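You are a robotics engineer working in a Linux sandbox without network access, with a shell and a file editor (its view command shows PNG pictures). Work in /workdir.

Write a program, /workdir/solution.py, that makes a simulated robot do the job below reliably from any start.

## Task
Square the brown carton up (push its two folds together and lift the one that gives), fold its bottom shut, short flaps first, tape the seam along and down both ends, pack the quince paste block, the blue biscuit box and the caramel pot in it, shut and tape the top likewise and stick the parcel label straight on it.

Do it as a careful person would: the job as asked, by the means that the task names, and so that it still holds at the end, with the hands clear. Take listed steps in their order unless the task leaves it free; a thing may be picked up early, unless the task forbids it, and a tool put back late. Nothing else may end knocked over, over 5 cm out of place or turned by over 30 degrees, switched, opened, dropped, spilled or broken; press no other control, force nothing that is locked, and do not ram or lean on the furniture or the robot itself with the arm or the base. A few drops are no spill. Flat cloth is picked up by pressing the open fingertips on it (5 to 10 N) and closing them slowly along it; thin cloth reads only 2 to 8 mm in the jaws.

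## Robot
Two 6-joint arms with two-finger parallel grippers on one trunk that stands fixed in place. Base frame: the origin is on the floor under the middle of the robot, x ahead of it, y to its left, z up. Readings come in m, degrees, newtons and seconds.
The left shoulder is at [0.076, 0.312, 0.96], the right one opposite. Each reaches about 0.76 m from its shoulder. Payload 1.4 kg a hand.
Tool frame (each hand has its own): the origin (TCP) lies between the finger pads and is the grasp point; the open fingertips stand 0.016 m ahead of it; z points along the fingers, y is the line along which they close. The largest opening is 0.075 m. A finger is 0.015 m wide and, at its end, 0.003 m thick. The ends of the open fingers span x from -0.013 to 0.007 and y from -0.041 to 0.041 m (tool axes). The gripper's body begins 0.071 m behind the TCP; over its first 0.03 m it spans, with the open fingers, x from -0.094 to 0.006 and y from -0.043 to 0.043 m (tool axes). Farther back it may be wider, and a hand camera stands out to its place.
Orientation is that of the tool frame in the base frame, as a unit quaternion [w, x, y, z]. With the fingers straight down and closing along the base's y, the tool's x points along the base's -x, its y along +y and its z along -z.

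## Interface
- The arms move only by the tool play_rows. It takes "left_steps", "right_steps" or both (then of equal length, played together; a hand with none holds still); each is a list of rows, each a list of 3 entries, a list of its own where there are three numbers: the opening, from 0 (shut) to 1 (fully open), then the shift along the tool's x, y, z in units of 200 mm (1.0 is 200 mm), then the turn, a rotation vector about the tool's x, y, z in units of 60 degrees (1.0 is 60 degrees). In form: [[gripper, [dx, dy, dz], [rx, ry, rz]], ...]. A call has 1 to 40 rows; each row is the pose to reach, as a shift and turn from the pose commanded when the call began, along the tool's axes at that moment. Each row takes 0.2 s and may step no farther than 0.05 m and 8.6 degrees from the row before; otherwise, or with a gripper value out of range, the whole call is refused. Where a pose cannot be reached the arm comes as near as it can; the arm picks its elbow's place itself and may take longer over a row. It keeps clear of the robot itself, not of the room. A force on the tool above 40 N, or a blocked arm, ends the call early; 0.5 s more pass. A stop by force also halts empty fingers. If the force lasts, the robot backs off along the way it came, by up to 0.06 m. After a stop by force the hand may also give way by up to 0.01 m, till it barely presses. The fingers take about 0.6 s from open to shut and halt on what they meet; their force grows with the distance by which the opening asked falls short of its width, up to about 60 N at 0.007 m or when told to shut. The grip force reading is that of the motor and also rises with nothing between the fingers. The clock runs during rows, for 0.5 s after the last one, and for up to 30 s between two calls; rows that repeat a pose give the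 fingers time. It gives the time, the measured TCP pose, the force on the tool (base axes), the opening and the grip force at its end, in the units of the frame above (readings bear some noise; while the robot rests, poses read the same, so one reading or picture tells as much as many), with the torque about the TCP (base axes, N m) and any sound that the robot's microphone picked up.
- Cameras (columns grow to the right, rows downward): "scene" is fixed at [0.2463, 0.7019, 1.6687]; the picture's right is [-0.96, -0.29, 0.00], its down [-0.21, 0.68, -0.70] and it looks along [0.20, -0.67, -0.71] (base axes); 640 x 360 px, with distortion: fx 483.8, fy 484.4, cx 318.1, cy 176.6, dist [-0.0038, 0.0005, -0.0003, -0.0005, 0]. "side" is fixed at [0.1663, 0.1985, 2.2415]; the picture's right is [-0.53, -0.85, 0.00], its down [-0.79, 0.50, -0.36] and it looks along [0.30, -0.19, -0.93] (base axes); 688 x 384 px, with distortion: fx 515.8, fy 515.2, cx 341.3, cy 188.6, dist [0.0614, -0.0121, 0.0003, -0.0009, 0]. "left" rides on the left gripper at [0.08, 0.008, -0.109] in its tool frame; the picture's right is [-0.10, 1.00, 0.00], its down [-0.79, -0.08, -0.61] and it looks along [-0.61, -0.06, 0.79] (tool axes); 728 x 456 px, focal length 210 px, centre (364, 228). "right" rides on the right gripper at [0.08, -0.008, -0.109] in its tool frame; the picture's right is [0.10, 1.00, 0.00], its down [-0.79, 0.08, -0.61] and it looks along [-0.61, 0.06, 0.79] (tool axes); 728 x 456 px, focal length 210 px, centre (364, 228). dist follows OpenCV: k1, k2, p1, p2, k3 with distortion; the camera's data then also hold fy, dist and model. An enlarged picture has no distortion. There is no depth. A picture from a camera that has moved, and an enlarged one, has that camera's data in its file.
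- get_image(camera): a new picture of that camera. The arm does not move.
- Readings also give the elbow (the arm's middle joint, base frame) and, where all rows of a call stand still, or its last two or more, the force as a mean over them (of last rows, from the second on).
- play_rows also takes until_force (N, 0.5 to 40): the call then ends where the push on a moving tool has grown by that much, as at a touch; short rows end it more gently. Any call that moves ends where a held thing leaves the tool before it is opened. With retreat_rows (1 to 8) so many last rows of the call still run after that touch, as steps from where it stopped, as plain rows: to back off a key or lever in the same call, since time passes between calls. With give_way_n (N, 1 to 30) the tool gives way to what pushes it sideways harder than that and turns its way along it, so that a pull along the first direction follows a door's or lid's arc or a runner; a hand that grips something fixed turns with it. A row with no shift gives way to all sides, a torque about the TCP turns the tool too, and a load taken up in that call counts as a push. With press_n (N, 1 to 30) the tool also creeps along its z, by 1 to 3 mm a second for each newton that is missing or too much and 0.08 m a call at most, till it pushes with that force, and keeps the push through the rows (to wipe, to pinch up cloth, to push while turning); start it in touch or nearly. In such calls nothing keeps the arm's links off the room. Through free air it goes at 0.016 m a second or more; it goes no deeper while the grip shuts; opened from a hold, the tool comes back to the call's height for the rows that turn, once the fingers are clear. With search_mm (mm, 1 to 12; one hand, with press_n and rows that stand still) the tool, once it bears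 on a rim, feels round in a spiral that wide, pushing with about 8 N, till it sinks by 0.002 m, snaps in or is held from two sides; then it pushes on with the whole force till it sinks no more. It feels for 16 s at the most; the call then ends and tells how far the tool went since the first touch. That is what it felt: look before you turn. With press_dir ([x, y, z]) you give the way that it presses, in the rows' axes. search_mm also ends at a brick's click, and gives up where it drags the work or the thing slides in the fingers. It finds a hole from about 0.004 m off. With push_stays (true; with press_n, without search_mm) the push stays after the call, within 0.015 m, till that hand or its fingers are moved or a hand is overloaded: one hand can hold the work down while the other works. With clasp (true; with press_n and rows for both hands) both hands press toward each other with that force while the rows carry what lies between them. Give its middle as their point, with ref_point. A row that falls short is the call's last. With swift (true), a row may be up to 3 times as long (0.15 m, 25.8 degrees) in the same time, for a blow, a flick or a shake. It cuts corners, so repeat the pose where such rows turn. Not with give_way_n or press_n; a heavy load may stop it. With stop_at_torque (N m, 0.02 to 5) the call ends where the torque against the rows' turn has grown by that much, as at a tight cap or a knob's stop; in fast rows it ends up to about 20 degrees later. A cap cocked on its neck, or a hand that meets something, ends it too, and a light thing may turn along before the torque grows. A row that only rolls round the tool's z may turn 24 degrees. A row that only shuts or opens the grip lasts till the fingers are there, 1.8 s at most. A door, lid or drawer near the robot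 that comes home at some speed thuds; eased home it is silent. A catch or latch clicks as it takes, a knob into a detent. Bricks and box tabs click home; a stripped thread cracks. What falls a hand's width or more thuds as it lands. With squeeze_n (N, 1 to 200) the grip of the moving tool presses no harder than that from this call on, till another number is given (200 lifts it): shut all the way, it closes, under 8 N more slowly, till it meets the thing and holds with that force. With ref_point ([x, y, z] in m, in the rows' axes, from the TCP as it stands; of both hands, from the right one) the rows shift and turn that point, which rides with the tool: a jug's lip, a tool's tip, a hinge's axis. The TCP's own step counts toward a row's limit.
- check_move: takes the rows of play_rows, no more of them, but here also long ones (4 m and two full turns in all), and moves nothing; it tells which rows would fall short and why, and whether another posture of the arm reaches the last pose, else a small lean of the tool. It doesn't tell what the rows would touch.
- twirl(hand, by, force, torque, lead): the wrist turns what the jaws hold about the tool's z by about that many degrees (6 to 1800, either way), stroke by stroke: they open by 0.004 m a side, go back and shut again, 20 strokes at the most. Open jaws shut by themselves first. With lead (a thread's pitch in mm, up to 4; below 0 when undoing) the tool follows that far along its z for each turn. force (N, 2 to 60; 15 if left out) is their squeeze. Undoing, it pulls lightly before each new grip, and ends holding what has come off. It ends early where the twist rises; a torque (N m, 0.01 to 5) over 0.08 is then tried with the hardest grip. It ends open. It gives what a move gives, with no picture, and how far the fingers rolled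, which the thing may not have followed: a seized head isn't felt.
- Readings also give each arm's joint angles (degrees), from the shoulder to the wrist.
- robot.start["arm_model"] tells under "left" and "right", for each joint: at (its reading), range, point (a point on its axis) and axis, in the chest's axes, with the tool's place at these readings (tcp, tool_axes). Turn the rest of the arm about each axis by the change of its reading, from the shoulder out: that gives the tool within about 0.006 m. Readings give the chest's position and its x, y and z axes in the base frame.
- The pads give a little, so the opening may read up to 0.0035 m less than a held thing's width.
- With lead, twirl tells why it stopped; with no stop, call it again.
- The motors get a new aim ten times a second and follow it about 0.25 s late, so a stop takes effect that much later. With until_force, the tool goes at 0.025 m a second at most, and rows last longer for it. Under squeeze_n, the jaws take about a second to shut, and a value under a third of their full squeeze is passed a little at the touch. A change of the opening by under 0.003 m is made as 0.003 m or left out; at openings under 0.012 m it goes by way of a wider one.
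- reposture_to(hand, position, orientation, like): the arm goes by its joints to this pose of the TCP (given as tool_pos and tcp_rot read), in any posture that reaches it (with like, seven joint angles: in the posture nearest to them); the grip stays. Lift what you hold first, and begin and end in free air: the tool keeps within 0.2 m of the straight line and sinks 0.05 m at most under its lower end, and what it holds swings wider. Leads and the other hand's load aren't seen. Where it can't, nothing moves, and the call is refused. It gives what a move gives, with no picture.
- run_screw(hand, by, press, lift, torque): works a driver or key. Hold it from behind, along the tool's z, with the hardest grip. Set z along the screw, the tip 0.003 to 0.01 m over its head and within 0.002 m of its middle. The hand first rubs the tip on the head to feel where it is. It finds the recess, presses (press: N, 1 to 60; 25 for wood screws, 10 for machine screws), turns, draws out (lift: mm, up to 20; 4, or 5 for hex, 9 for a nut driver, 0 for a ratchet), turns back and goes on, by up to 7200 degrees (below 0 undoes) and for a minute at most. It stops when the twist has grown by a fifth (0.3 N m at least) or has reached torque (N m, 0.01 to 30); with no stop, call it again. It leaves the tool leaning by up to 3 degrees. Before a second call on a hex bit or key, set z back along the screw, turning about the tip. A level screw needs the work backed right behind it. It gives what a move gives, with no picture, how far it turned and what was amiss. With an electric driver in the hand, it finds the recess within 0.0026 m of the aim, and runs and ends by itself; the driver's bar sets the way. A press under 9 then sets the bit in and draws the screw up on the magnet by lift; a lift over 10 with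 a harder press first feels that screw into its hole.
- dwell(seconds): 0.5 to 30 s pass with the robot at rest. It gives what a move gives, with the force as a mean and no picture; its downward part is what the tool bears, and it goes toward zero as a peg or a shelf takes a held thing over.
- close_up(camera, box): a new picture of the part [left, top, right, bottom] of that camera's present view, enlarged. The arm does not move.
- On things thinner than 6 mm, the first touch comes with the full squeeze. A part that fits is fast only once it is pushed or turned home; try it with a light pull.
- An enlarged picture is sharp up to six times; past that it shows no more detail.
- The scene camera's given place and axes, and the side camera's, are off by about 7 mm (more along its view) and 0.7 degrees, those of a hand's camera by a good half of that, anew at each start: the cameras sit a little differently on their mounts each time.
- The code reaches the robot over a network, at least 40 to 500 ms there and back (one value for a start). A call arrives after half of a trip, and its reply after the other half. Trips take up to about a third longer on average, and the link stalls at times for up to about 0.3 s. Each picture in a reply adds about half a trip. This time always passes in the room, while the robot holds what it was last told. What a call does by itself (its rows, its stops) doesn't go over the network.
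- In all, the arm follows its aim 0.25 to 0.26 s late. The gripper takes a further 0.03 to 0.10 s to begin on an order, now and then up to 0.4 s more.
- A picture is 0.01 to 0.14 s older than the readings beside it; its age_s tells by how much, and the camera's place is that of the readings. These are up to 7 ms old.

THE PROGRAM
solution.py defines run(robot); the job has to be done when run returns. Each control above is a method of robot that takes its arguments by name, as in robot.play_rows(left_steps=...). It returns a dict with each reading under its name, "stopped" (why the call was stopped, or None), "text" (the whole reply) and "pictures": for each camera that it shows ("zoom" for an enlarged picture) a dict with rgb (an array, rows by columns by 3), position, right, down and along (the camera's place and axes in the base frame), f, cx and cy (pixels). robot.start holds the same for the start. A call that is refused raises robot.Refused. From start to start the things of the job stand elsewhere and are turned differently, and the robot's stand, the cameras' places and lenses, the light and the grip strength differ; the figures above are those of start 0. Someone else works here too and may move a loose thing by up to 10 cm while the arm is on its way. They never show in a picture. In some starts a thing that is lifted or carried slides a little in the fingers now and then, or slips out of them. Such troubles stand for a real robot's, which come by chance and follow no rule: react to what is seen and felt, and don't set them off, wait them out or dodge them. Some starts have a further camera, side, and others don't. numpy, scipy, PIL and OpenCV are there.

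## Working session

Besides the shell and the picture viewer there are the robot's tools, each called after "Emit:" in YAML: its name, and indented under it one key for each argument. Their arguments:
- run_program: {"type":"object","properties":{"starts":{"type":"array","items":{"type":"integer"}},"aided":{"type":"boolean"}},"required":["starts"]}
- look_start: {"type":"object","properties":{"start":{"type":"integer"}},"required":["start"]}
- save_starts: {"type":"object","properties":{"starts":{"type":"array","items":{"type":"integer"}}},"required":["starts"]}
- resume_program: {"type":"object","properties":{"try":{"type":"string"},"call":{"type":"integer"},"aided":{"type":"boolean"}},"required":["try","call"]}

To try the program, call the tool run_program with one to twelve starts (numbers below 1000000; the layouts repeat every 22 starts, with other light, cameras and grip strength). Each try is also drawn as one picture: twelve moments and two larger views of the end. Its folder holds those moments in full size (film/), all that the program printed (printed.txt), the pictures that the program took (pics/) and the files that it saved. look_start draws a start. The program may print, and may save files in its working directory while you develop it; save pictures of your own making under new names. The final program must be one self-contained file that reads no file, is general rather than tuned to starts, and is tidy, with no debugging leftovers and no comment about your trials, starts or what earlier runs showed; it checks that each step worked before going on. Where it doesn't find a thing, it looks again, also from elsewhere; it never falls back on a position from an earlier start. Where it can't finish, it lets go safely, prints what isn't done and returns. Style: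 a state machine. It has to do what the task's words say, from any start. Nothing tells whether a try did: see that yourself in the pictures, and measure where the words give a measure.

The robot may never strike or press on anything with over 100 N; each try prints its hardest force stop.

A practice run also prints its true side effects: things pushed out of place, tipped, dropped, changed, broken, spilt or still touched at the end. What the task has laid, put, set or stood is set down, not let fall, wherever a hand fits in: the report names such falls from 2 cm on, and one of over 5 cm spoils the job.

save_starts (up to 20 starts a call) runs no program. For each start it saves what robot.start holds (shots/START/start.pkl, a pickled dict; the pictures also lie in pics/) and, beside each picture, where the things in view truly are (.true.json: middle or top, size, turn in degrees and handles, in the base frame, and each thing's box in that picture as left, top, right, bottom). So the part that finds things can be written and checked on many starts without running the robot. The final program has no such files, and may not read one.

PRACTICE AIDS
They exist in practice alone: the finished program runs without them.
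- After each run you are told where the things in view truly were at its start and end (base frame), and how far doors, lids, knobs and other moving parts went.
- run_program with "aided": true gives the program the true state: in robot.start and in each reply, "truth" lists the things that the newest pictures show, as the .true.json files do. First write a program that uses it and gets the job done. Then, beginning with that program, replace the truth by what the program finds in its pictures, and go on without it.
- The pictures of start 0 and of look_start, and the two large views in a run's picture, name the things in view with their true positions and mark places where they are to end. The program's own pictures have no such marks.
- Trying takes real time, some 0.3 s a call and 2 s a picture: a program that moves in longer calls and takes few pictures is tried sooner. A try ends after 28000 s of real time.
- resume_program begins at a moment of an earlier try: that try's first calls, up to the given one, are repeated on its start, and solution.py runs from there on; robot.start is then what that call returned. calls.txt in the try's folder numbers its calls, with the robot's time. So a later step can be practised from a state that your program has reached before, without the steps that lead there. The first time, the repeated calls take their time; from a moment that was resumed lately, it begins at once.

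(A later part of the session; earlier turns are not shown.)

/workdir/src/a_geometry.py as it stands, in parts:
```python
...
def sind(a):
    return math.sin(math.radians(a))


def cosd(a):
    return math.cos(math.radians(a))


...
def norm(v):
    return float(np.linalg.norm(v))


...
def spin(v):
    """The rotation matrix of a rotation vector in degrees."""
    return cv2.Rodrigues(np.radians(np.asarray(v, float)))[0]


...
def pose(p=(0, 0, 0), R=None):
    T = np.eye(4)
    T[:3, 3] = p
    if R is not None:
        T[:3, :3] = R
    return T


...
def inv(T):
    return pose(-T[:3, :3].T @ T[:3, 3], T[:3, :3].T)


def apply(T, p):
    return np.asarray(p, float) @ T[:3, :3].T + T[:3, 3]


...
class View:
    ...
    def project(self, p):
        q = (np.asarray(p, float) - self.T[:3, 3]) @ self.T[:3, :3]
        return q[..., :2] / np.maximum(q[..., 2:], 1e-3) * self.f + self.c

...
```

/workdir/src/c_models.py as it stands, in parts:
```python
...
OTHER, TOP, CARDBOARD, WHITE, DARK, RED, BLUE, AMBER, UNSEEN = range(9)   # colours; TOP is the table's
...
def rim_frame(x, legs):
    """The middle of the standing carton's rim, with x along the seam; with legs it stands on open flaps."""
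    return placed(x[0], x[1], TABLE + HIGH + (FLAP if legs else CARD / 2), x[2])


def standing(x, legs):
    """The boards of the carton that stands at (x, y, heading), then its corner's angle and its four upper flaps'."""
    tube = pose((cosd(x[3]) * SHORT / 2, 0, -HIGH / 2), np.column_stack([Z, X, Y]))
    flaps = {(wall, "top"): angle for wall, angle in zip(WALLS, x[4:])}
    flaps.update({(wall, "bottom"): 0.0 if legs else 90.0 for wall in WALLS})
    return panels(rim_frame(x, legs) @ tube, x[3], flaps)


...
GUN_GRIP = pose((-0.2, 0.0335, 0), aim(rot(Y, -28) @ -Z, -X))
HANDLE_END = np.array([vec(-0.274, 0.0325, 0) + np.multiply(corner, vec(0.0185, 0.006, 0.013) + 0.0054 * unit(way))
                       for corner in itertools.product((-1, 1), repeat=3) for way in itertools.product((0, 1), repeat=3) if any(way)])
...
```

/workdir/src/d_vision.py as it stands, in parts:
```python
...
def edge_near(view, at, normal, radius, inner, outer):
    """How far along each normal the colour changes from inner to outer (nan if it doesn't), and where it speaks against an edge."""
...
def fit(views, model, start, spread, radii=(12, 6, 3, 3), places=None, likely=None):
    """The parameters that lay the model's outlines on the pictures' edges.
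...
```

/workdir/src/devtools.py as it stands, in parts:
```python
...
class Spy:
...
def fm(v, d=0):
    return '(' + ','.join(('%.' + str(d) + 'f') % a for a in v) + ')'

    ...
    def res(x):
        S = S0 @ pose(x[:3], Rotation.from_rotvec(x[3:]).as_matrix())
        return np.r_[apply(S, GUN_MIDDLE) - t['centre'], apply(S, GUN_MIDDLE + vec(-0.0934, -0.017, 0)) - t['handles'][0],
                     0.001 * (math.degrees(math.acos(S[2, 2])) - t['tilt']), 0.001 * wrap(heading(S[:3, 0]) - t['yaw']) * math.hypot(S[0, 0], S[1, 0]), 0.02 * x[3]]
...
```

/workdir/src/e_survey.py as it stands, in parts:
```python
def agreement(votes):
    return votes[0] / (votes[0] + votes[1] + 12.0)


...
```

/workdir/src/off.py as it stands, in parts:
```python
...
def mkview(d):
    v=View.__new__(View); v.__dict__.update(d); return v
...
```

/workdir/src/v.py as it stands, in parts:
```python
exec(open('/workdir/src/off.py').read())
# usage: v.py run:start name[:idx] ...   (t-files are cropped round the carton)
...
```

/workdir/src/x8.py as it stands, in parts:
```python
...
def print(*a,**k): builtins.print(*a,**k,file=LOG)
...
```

```bash
cd /workdir/src; cat > /tmp/a.py <<'E'
exec(open('/workdir/src/off.py').read())
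C=pickle.load(open('/tmp/C.pkl','rb')); D=[]
for r,legs,box,box0,out in C:
    W=rim_frame(box,legs)
    for k,(d,tool,T) in enumerate(out):
        v=mkview(d); B=[apply(inv(W),b) for b in standing(box if k else box0,legs)]
        def F(x): return W@pose(x[:3],spin(x[3:]))
        x,votes=fit([v],lambda x:[([apply(F(x),b) for b in B],(CARDBOARD,),(TOP,WHITE))],np.zeros(6),(.015,.015,.008,1.5,1.5,4),(20,12,6,3,3))
        S=tool@inv(GUN_GRIP)
        g,vo=fit([v],lambda g:[([apply(S,HANDLE_END+g)],(RED,),(OTHER,TOP,WHITE,CARDBOARD,BLUE))],np.zeros(3),(.015,.003,.015),(50,30,15,8,4,3))
        if agreement(vo[0])>.6: D.append((r,k,v,S,g,T[:3]-1000*apply(inv(F(x))@S,(g[0],0,0))))
pickle.dump([(r,k,dict(v.__dict__),S,g,e) for r,k,v,S,g,e in D],open('/tmp/D.pkl','wb'))
for lo,hi in ((50,70),(58,76),(64,80),(68,88)):
    A=[]
    for r,k,v,S,g,e in D:
        rim=np.array([(-.109+g[0]-.055*cosd(a),.058+.055*sind(a),-.025) for a in np.linspace(lo,hi,9)])
        at=v.project(apply(S,rim)); per=v.project(apply(S,rim-.001*Z))-at; px=np.linalg.norm(per,axis=1)
        sh,_=edge_near(v,at,per/px[:,None],14,(AMBER,),(OTHER,TOP,WHITE,DARK,CARDBOARD))
        n=np.isfinite(sh).sum(); A.append((k,e[1],1000*g[2],-np.nanmedian(sh/px) if n else 0,n))
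    M=np.array(A); ok=M[:,4]>=4; use=ok&(M[:,0]>0)
    X_=np.c_[np.ones(len(M)),M[:,2],M[:,3]]; c=np.linalg.lstsq(X_[use],M[use,1],rcond=None)[0]; res=M[:,1]-X_@c
    print(lo,hi,c,ok.sum(),len(M),[fm([res[ok&(M[:,0]==k)].mean(),res[ok&(M[:,0]==k)].std(),np.abs(res[ok&(M[:,0]==k)]).max()],1) for k in range(4)])
E
python3 /tmp/a.py
```

```text
50 70 [ 2.1315  0.8012 -1.3698] 85 129 ['(0.2,3.2,7.9)', '(0.4,4.7,8.8)', '(0.7,2.1,4.4)', '(-0.6,2.5,5.9)']
58 76 [-1.1545  0.7842 -1.4431] 75 129 ['(0.8,4.5,14.0)', '(-4.0,2.2,6.8)', '(1.3,2.5,5.5)', '(-0.2,2.3,5.2)']
64 80 [-4.8599  0.8206 -1.466 ] 82 129 ['(0.7,4.8,15.9)', '(-1.6,1.8,4.7)', '(0.8,3.1,7.4)', '(-0.1,2.2,4.9)']
68 88 [-11.5246   0.944   -1.5686] 103 129 ['(-0.1,2.9,8.0)', '(-0.4,1.6,3.1)', '(-0.8,2.5,4.5)', '(0.9,2.3,6.1)']
```

```bash
cd /workdir/src && wc -c ?_*.py && cat j_tape.py
```

```text
  7253 a_geometry.py
 11897 b_rig.py
  7758 c_models.py
  9908 d_vision.py
  4741 e_survey.py
  7249 f_scene.py
 16535 g_goods.py
  7460 h_square.py
  9781 i_flaps.py
  9818 j_tape.py
  6175 k_pack.py
  4691 l_label.py
  6465 z_job.py
109731 total


# ================================================================ taping

RIDING = ROLLER + CARD / 2
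GUN_BALLS = vec((0, 0, 0, 0.03), (-0.014, 0.02, 0, 0.028), (-0.109, 0.058, 0, 0.06))


def over_seam(x, y, z, toward_heading, pitch):
    return at_point((x, y, z), aim(toward(toward_heading, pitch), -Z), STRAIGHT_EDGE)


def taping_spot(scene):
    """Where both hands can work on the carton, clear of the feeder and well on the table.

    Only at one distance and bearing from its shoulder can the right arm lead the gun from the far wall to the near one."""
    rig, blocks = scene.rig, scene.obstacles(GUN)
    distance, bearing = (0.39, -28) if scene.legs else (0.445, -26)

    def spot(azimuth):
        return vec(*(arm_base("right") + distance * toward(azimuth))[:2], azimuth + bearing)

    def merit(x):
        W = rim_frame(x, scene.legs)
        left = rig.comfort("left", W @ on_left_flap(90), W @ over_seam(-0.055, 0, 0, -12, 50))
        gap = min(clearance(W @ gun_at(0.14, -0.045, 80), GUN_BALLS, blocks),
                  clearance(rig.order("right", W @ flap_pinch(42), -8 * Z), SHUT_HAND, [ROBOT_BODY]) - 0.012,
                  *(clearance(T, CARTON_BALLS, blocks) for T in slide_way(scene, x)))
        return min(10, 9 + left / 3, 200 * (scene.support(x) - 0.075), 400 * gap) - abs(x[1] + 0.18)
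    x = max(map(spot, range(0, 37, 2)), key=merit)
    print('   spot', fm(x, 2), '%.1f' % merit(x))
    return x


class Gun:
    """The tape gun in the right hand; moves put its roller at (x, z) over the seam, with the handle at a rise."""

    def __init__(self, scene):
        self.scene, self.rig = scene, scene.rig
        self.mending = min(scene.box[[4, 6]]) > 70      # some tape is on already, and the roller makes no sound on that
        self.grip, self.bias, self.W = GUN_GRIP, np.zeros(3), scene.rim()

    def fetch(self):
        rig = self.rig
        S, self.grip = take(self.scene, "right", GUN, lambda place: (on_table(place), GUN_ON_TABLE @ GUN_GRIP), 0.022, 200)
        if self.scene.gun_home is None:
            self.scene.gun_home = self.scene.places[GUN]
        held = inv(S @ GUN_ON_TABLE) @ rig.tool("right")
        self.grip = pose((held[0, 3], GUN_GRIP[1, 3], held[2, 3]), aim(held[:3, 2] * (1, 0, 1), -X))
        self.scene.put_back["right"] = self.put_back
        rig.load["right"] = (4.5 * Z, apply(inv(self.grip), (-0.115, 0.05, 0)))
        rig.move("right", *[rig.order("right", shifted(S @ GUN_ON_TABLE @ held, up * Z)) for up in (0.03, 0.1, 0.2)], step=0.02, carrying=True)

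    def follow(self):
        """Sees by the handle's end how the gun has slid in the jaws."""
        view, T = self.rig.look("right"), self.rig.tool("right") @ inv(self.grip)
        slid, votes = fit([view], lambda x: [([apply(T, HANDLE_END + x)], (RED,), (OTHER, TOP, WHITE, CARDBOARD, BLUE))],
                          np.zeros(3), (0.015, 0.003, 0.015), (50, 30, 15, 8, 4, 3))
        print(' slid', fm(1000 * slid, 1), votes, end='')
        if agreement(votes[0]) < 0.4 or slid[2] > 0.008:
            raise Trouble("the gun has slipped")
        self.grip = pose((-slid[0], 0, -min(0, slid[2]))) @ self.grip

    def order(self, x, z, rise, push=(0, 0), aside=0.0):
        T, roller = self.W @ shifted(gun_at(x, z, rise), self.bias + aside * Y) @ self.grip, inv(self.grip)[:3, 3]
        return self.rig.order("right", T, self.W[:3, :3] @ vec(push[0], 0, push[1]), roller, 1.5)

    def roller(self):
        return (inv(self.W) @ self.rig.tool("right") @ inv(self.grip))[:3, 3]

    def to(self, x, z, rise, push=(0, 0), tries=1, step=0.006, **others):
        """Moves the roller and learns from where it gets to; along a push, the carton decides where that is."""
        for _ in range(tries):
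            self.rig.go({"right": self.order(x, z, rise, push), **others}, step=step, turn=3, carrying=True)
            off = (vec(x, 0, z) - self.roller()) * (not push[0], 1, not push[1])
            print(' %.0f,%.0f' % (1000 * x, 1000 * z) + fm(1000 * self.roller()) + str(self.rig.heard.count('rip')), end='')
            self.bias = np.clip(self.bias + 0.7 * off, -0.035, 0.035)
            if np.abs(off).max() < 0.004:
                break

    def stick(self, place, direction, forces, **others):
        """Presses harder and harder till the tape is heard to rip off its roll; returns a push that is enough."""
        before = self.rig.heard.count("rip")
        for force in forces:
            self.to(*place, force * vec(*direction), **others)
            if self.rig.heard.count("rip") > before or self.mending and force >= 4:
                return (force + 1.5) * vec(*direction)
        raise Trouble("the tape doesn't stick")

    def put_back(self):
        rig, scene = self.rig, self.scene
        P = on_table(scene.gun_home) @ GUN_ON_TABLE @ self.grip
        rig.travel(carrying=True, right=rig.order("right", shifted(P, 0.16 * Z)))
        rig.move("right", rig.order("right", shifted(P, 0.02 * Z)), step=0.02, carrying=True)
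        rig.load["right"] = scene.put_back["right"] = None
        rig.move("right", shifted(P, -0.002 * Z), step=0.008)
        rig.jaws(right=0.055)
        rig.move("right", shifted(P, 0.05 * Z), rig.eased("right", shifted(P, 0.16 * Z)), step=0.02)
        scene.places[GUN] = scene.gun_home
        if not scene.see(GUN, [rig.look("right")]):
            scene.seek(GUN)
        if near(scene.places[GUN], scene.gun_home, 0.025, 15):
            scene.gun_home = None


def hold_seam(scene, force):
    """Presses both long flaps shut with a left fingertip on either side of the seam."""
    rig, W = scene.rig, scene.rim()

    def holding(z, down, ahead=0.0):
        return rig.order("left", W @ over_seam(-0.055, 0, z, -12, 50), ahead * W[:3, 0] - down * Z, STRAIGHT_EDGE)
    arrive(scene, {"left": 0.066}, left=holding(0.05, 0))
    rig.go(*[{"left": holding(z, down), "width": {"left": width}} for z, down, width in
             ((0.034, 0, 0.06), (0.03, 6, 0.052), (0.022, 12, 0.044), (0.012, 16, 0.036), (0.002, force, 0.03))], step=0.008, turn=4)
    print('   hold', fm(1000 * apply(inv(W) @ rig.tool('left'), STRAIGHT_EDGE)))
    return lambda ahead, z=0.002, down=force: holding(z, down, ahead)


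def lay_tape(scene, gun, holding):
    """Rolls the tape up the far wall, along the seam and down the near wall, and cuts it."""
    rig, W, end = scene.rig, scene.rim(), LONG / 2 + CARD + ROLLER
    gun.W, rig.heard = W, []

    def anchor(z, down=0.0, x=0.0, y=0.058, back=0.0):
        return rig.order("left", W @ over_seam(x, y, z, -55, 32), -down * Z - back * W[:3, 0], STRAIGHT_EDGE)

    def roll_top(*places):
        for x in places:
            gun.to(x, RIDING, np.interp(x, (-0.09, 0.04), (45, 76)), (0, -11))
    rig.move("right", gun.order(0.15, 0.03, 64), gun.order(0.14, -0.04, 80), step=0.02)
    gun.follow()
    gun.to(0.13, -0.044, 80, tries=3)
    push = gun.stick((end, -0.044, 80), (-1, 0), (4, 6, 8, 10), left=holding(6))
    gun.to(end, -0.044, 80, push)
    gun.to(end, -0.03, 80, push, 2)
    gun.W = shifted(gun.W, np.clip(gun.roller()[0] - end, -0.01, 0.01) * W[:3, 0])
    gun.to(end, -0.014, 80, push, 3)
    gun.to(end, -0.012, 80, (-1, 0), step=0.012, left=holding(0))
    gun.to(0.124, 0.022, 78, tries=2)
    gun.to(0.102, 0.022, 76, tries=3)
    roll_top(0.1, 0.08, 0.06, 0.045)
    rig.move("left", holding(0, down=2), holding(0, 0.03, 0), anchor(0.04, x=-0.08, y=0.09), step=0.015)
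    rig.move("left", anchor(0.03), anchor(0.002), anchor(0.002, 16), width=0, step=0.015)
    gun.follow()
    roll_top(0.02, -0.01, -0.04, -0.07, -0.088)
    gun.W = shifted(gun.W, np.clip(gun.roller()[2] - RIDING, -0.008, 0.008) * Z)
    gun.bias = vec(-0.003, gun.bias[1] / 2, -0.006)
    gun.to(-0.1, 0.02, 45, step=0.012)
    gun.follow()
    gun.to(-0.129, 0.018, 45)
    gun.to(-0.126, -0.032, 44, tries=2)
    gun.to(-end + 0.002, -0.033, 44, (0.5, 0))
    push = gun.stick((-end, -0.032, 44), (1, 0), (2.5, 4, 5.5, 7, 8.5), left=anchor(0.002, 18, back=3))
    for z, tries in ((-0.026, 2), (-0.016, 3), (-0.035, 1), (-0.05, 2)):
        gun.to(-end, z, 44, push, tries)
    for rise in (52, 58, 64, 70):
        gun.to(-end, -0.05, rise, push)
        if "snap" in rig.heard:
            break
    rig.go({"right": gun.order(-0.15, -0.04, 55), "left": anchor(0.002)}, {"right": gun.order(-0.14, 0.03, 45), "left": anchor(0.03)},
           {"left": anchor(0.06, x=-0.05, y=0.14)}, step=0.02)
    rig.move("right", gun.order(0, 0.04, 45, aside=-0.15))


def tape_seam(scene):
    """Fetches the gun, tapes the seam while the left hand holds it shut, and puts the gun back."""
    gun = Gun(scene)
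    gun.fetch()
    scene.rig.travel(carrying=True, right=gun.order(0.12, 0.03, 50, aside=-0.15))
    gun.follow()
    holding = hold_seam(scene, 14 if gun.mending else 23)
    scene.box[4:] = SHUT
    seen = scene.fit_carton(scene.carton_views(["left"]), scene.box)[0]
    box_err(scene, '   held'); print('   seen', fm((seen - scene.box)[:3] * (1000, 1000, 1)))
    if norm((seen - scene.box)[:2]) > 0.009:
        scene.box[:3] = seen[:3]
    lay_tape(scene, gun, holding)
    print()
    gun.put_back()


def taped(scene, views):
    """Whether the pictures show tape all along the seam and down the near end."""
    W, near = scene.rim(), -LONG / 2 - CARD
    places = [(x, CARD / 2) for x in np.linspace(-0.092, 0.092, 10)] + [(near, z) for z in (-0.012, -0.028)]
    shares = []
    for x, z in places:
        patch = apply(W, [[(x, y, z) for y in np.linspace(-0.012, 0.012, 7)]])
        facing = [view for view in views if z > 0 or apply(inv(W), view.T[:3, 3])[0] < near - 0.06]
        shares.append(max((np.mean(colour_at(view, view.project(patch)) == AMBER) for view in facing), default=0))
    print('   taped', fm(shares, 1))
    return min(shares) > 0.5
```

```bash
cd /workdir/src && cat z_job.py; cat /tmp/g.py | head -80
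```

```text
# ================================================================ the job


MILESTONES = ("squared", "bottom taped", *PACKING, "top taped", "labelled")
WITH_GOODS = ("clear", "bring", "pack", "recover")


class Job:
    """The state machine. A working state does one step; "inspect" then looks at the carton and names the next state."""

    def __init__(self, robot):
        self.rig = Rig(robot)
        self.scene = Scene(self.rig)
        self.done = []
        self.tries = collections.Counter()

    def work(self, state="survey"):
        while state != "finished" and self.tried(state) < (50 if state == "inspect" else 6):
            self.tries[state, len(self.done)] += 1
            try:
                state = getattr(self, state)() or "inspect"
            except (Trouble, self.rig.robot.Refused) as trouble:
                print(f"{state}: {trouble}")
                self.let_go()
                state = "survey" if state == "survey" else "recover" if state in WITH_GOODS else "inspect"
        missing = [f"{step} packed" if step in GOODS else step for step in MILESTONES if step not in self.done]
        print("The job is done." if state == "finished" else f"Given up at '{state}'. Not done: {', '.join(missing)}.")

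    def tried(self, state):
        return self.tries[state, len(self.done)]

    def reach(self, milestone):
        if milestone not in self.done:
            self.done.append(milestone)

    def let_go(self):
        """Takes both hands off the work; what they carry goes back to its place."""
        rig = self.rig
        rig.wait(1)
        for h in reversed(HANDS):
            put_back = self.scene.put_back[h] if rig.opening(h) > 0.015 else None
            here = rig.tool(h)
            try:
                rig.cmd[h] = rig.order(h, here) if put_back else here
                rig.sync(h)
                if put_back:
                    rig.move(h, rig.order(h, shifted(here, max(0.03, 1.0 - here[2, 3]) * Z)), step=0.015)
                    put_back()
                else:
                    rig.jaws(**{h: min(0.075, rig.opening(h) + 0.015)})
                    back = shifted(here @ pose(-0.06 * Z), 0.02 * Z)
                    rig.move(h, rig.eased(h, back), rig.eased(h, shifted(back, max(0.0, 1.02 - back[2, 3]) * Z)), step=0.015)
            except (Trouble, rig.robot.Refused) as trouble:
                print(f"letting go: {trouble}")
            self.scene.put_back[h] = rig.load[h] = None

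    # ---- states that look

    def survey(self):
        self.scene.survey(POSTURES)
        self.scene.home()
        for name in (*GOODS, GUN, LABEL):
            if name not in self.scene.places:
                self.scene.seek(name)
        return "clear"

    def inspect(self):
        scene = self.scene
        views = scene.find_carton()
        if scene.box is None:
            if not all(out_of_way(scene, name, scene.places[name]) for name in GOODS):
                return "clear"
            if 83 < scene.tube[3] < 98:
                return "stand"
            return "square" if near(scene.tube, opening_spot(scene), 0.025, 8) else "drag"
        self.reach("squared")
        end = "bottom" if scene.legs else "top"
        if scene.box[6] > 41:
            if f"{end} taped" not in self.done:
                if not (self.tried("tape") and taped(scene, views)):
                    return "tape"
                self.reach(f"{end} taped")
            if scene.gun_home is not None:
                return "return_gun"
            if scene.legs:
                return "turn"
            if not label_on_top(scene, views):
                return "label"
            return "finished" if "labelled" in self.done else "smooth"
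        if scene.box[4] > 41:
            return "second_flap"
        if not near(scene.box, packing_spot(scene), 0.025, 10):
            return "place"
        if not scene.legs and self.unpacked():
            if "flared" not in self.done:
                return "flare"
            name = self.unpacked()[0]
            return "bring" if name in scene.places and not ready(scene, name, scene.places[name]) else "pack"
        barred = not scene.legs or max(scene.box[[4, 6]]) > 5 or self.tried("first_flaps")
        if barred and not half_folded(scene) and self.tried("spread") <= self.tried("first_flaps"):
            return "spread"
        return "first_flaps"

    def recover(self):
        """Finds the goods again. One that is gone from the table after the hand was over the open carton has fallen in."""
        scene = self.scene
        over_carton = not scene.legs and norm(self.rig.tool("left")[:2, 3] - scene.box[:2]) < 0.2
        for name in self.unpacked():
            try:
                scene.seek(name, ON_SIDE.get(name, name))
            except Trouble:
                if not over_carton or name != self.unpacked()[0]:
                    raise
                scene.places.pop(name, None)
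        for name, look in ON_SIDE.items():
            if look in scene.places:
                lay_flat(scene, name)
                return "recover"
        return "inspect"

    # ---- states that work

    def clear(self):
        clear_table(self.scene)

    def drag(self):
        drag_flat(self.scene)

    def square(self):
        square_up(self.scene)

    def stand(self):
        stand_up(self.scene)

    def place(self):
        shift_open_carton(self.scene, packing_spot(self.scene))

    def spread(self):
        spread_long_flaps(self.scene)

    def flare(self):
        flare_short_flaps(self.scene)
        self.reach("flared")

    def first_flaps(self):
        fold_first_flaps(self.scene)

    def second_flap(self):
        carry_by_flap(self.scene, taping_spot(self.scene), flap_pinch(self.scene.box[6]))
        fold_second_long_flap(self.scene)

    def tape(self):
        tape_seam(self.scene)

    def return_gun(self):
        gun = Gun(self.scene)
        gun.fetch()
        gun.put_back()

    def turn(self):
        turn_over(self.scene)

    def unpacked(self):
        return [name for name in PACKING if name not in self.done]

    def bring(self):
        make_ready(self.scene, self.unpacked()[0])

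    def pack(self):
        name = self.unpacked()[0]
        pack(self.scene, name)
        self.reach(name)

    def label(self):
        stick_label(self.scene)

    def smooth(self):
        smooth_label(self.scene)
        self.reach("labelled")


def run(robot):
    Job(robot).work()
exec(open('/workdir/src/off.py').read())
import re
def nums(s): return np.array([float(a) for a in s.split(',')])
C=[]
for d in sorted(glob.glob('/workdir/runs/09[05]_*')+glob.glob('/workdir/runs/089_*')):
    r=os.path.basename(d).replace('_start',':'); L=open(d+'/log.txt').read()
    for m in re.finditer(r'MARK tape(\d+).*?(?=MARK|\Z)',L,re.S):
        s=m.group(0); RT=re.findall(r'R\(([-\d,]*)\)T\(([-\d,]*)\)',s)
        scene,rig=state(r,'tape'+m.group(1)); W=scene.rim()
        D,I=allviews(r); ns=[n for n in sorted(D) if n>int(m.group(1)) and D[n][0]['camera']=='right'][:9]; out=[]
        for k,(R,T) in enumerate(RT):
            R,T=nums(R),nums(T)
            for n in ns:
                if norm((inv(W)@D[n][3]['right']@inv(GUN_GRIP))[:3,3]-R/1000)<.04: break
            else: break
            v=getview(r,n); out.append((dict(v.__dict__),v.tools['right'],T))
        C.append((r,scene.legs,vec(*scene.box[:4],*SHUT),scene.box,out))
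pickle.dump(C,open('/tmp/C.pkl','wb')); print(len(C))
```

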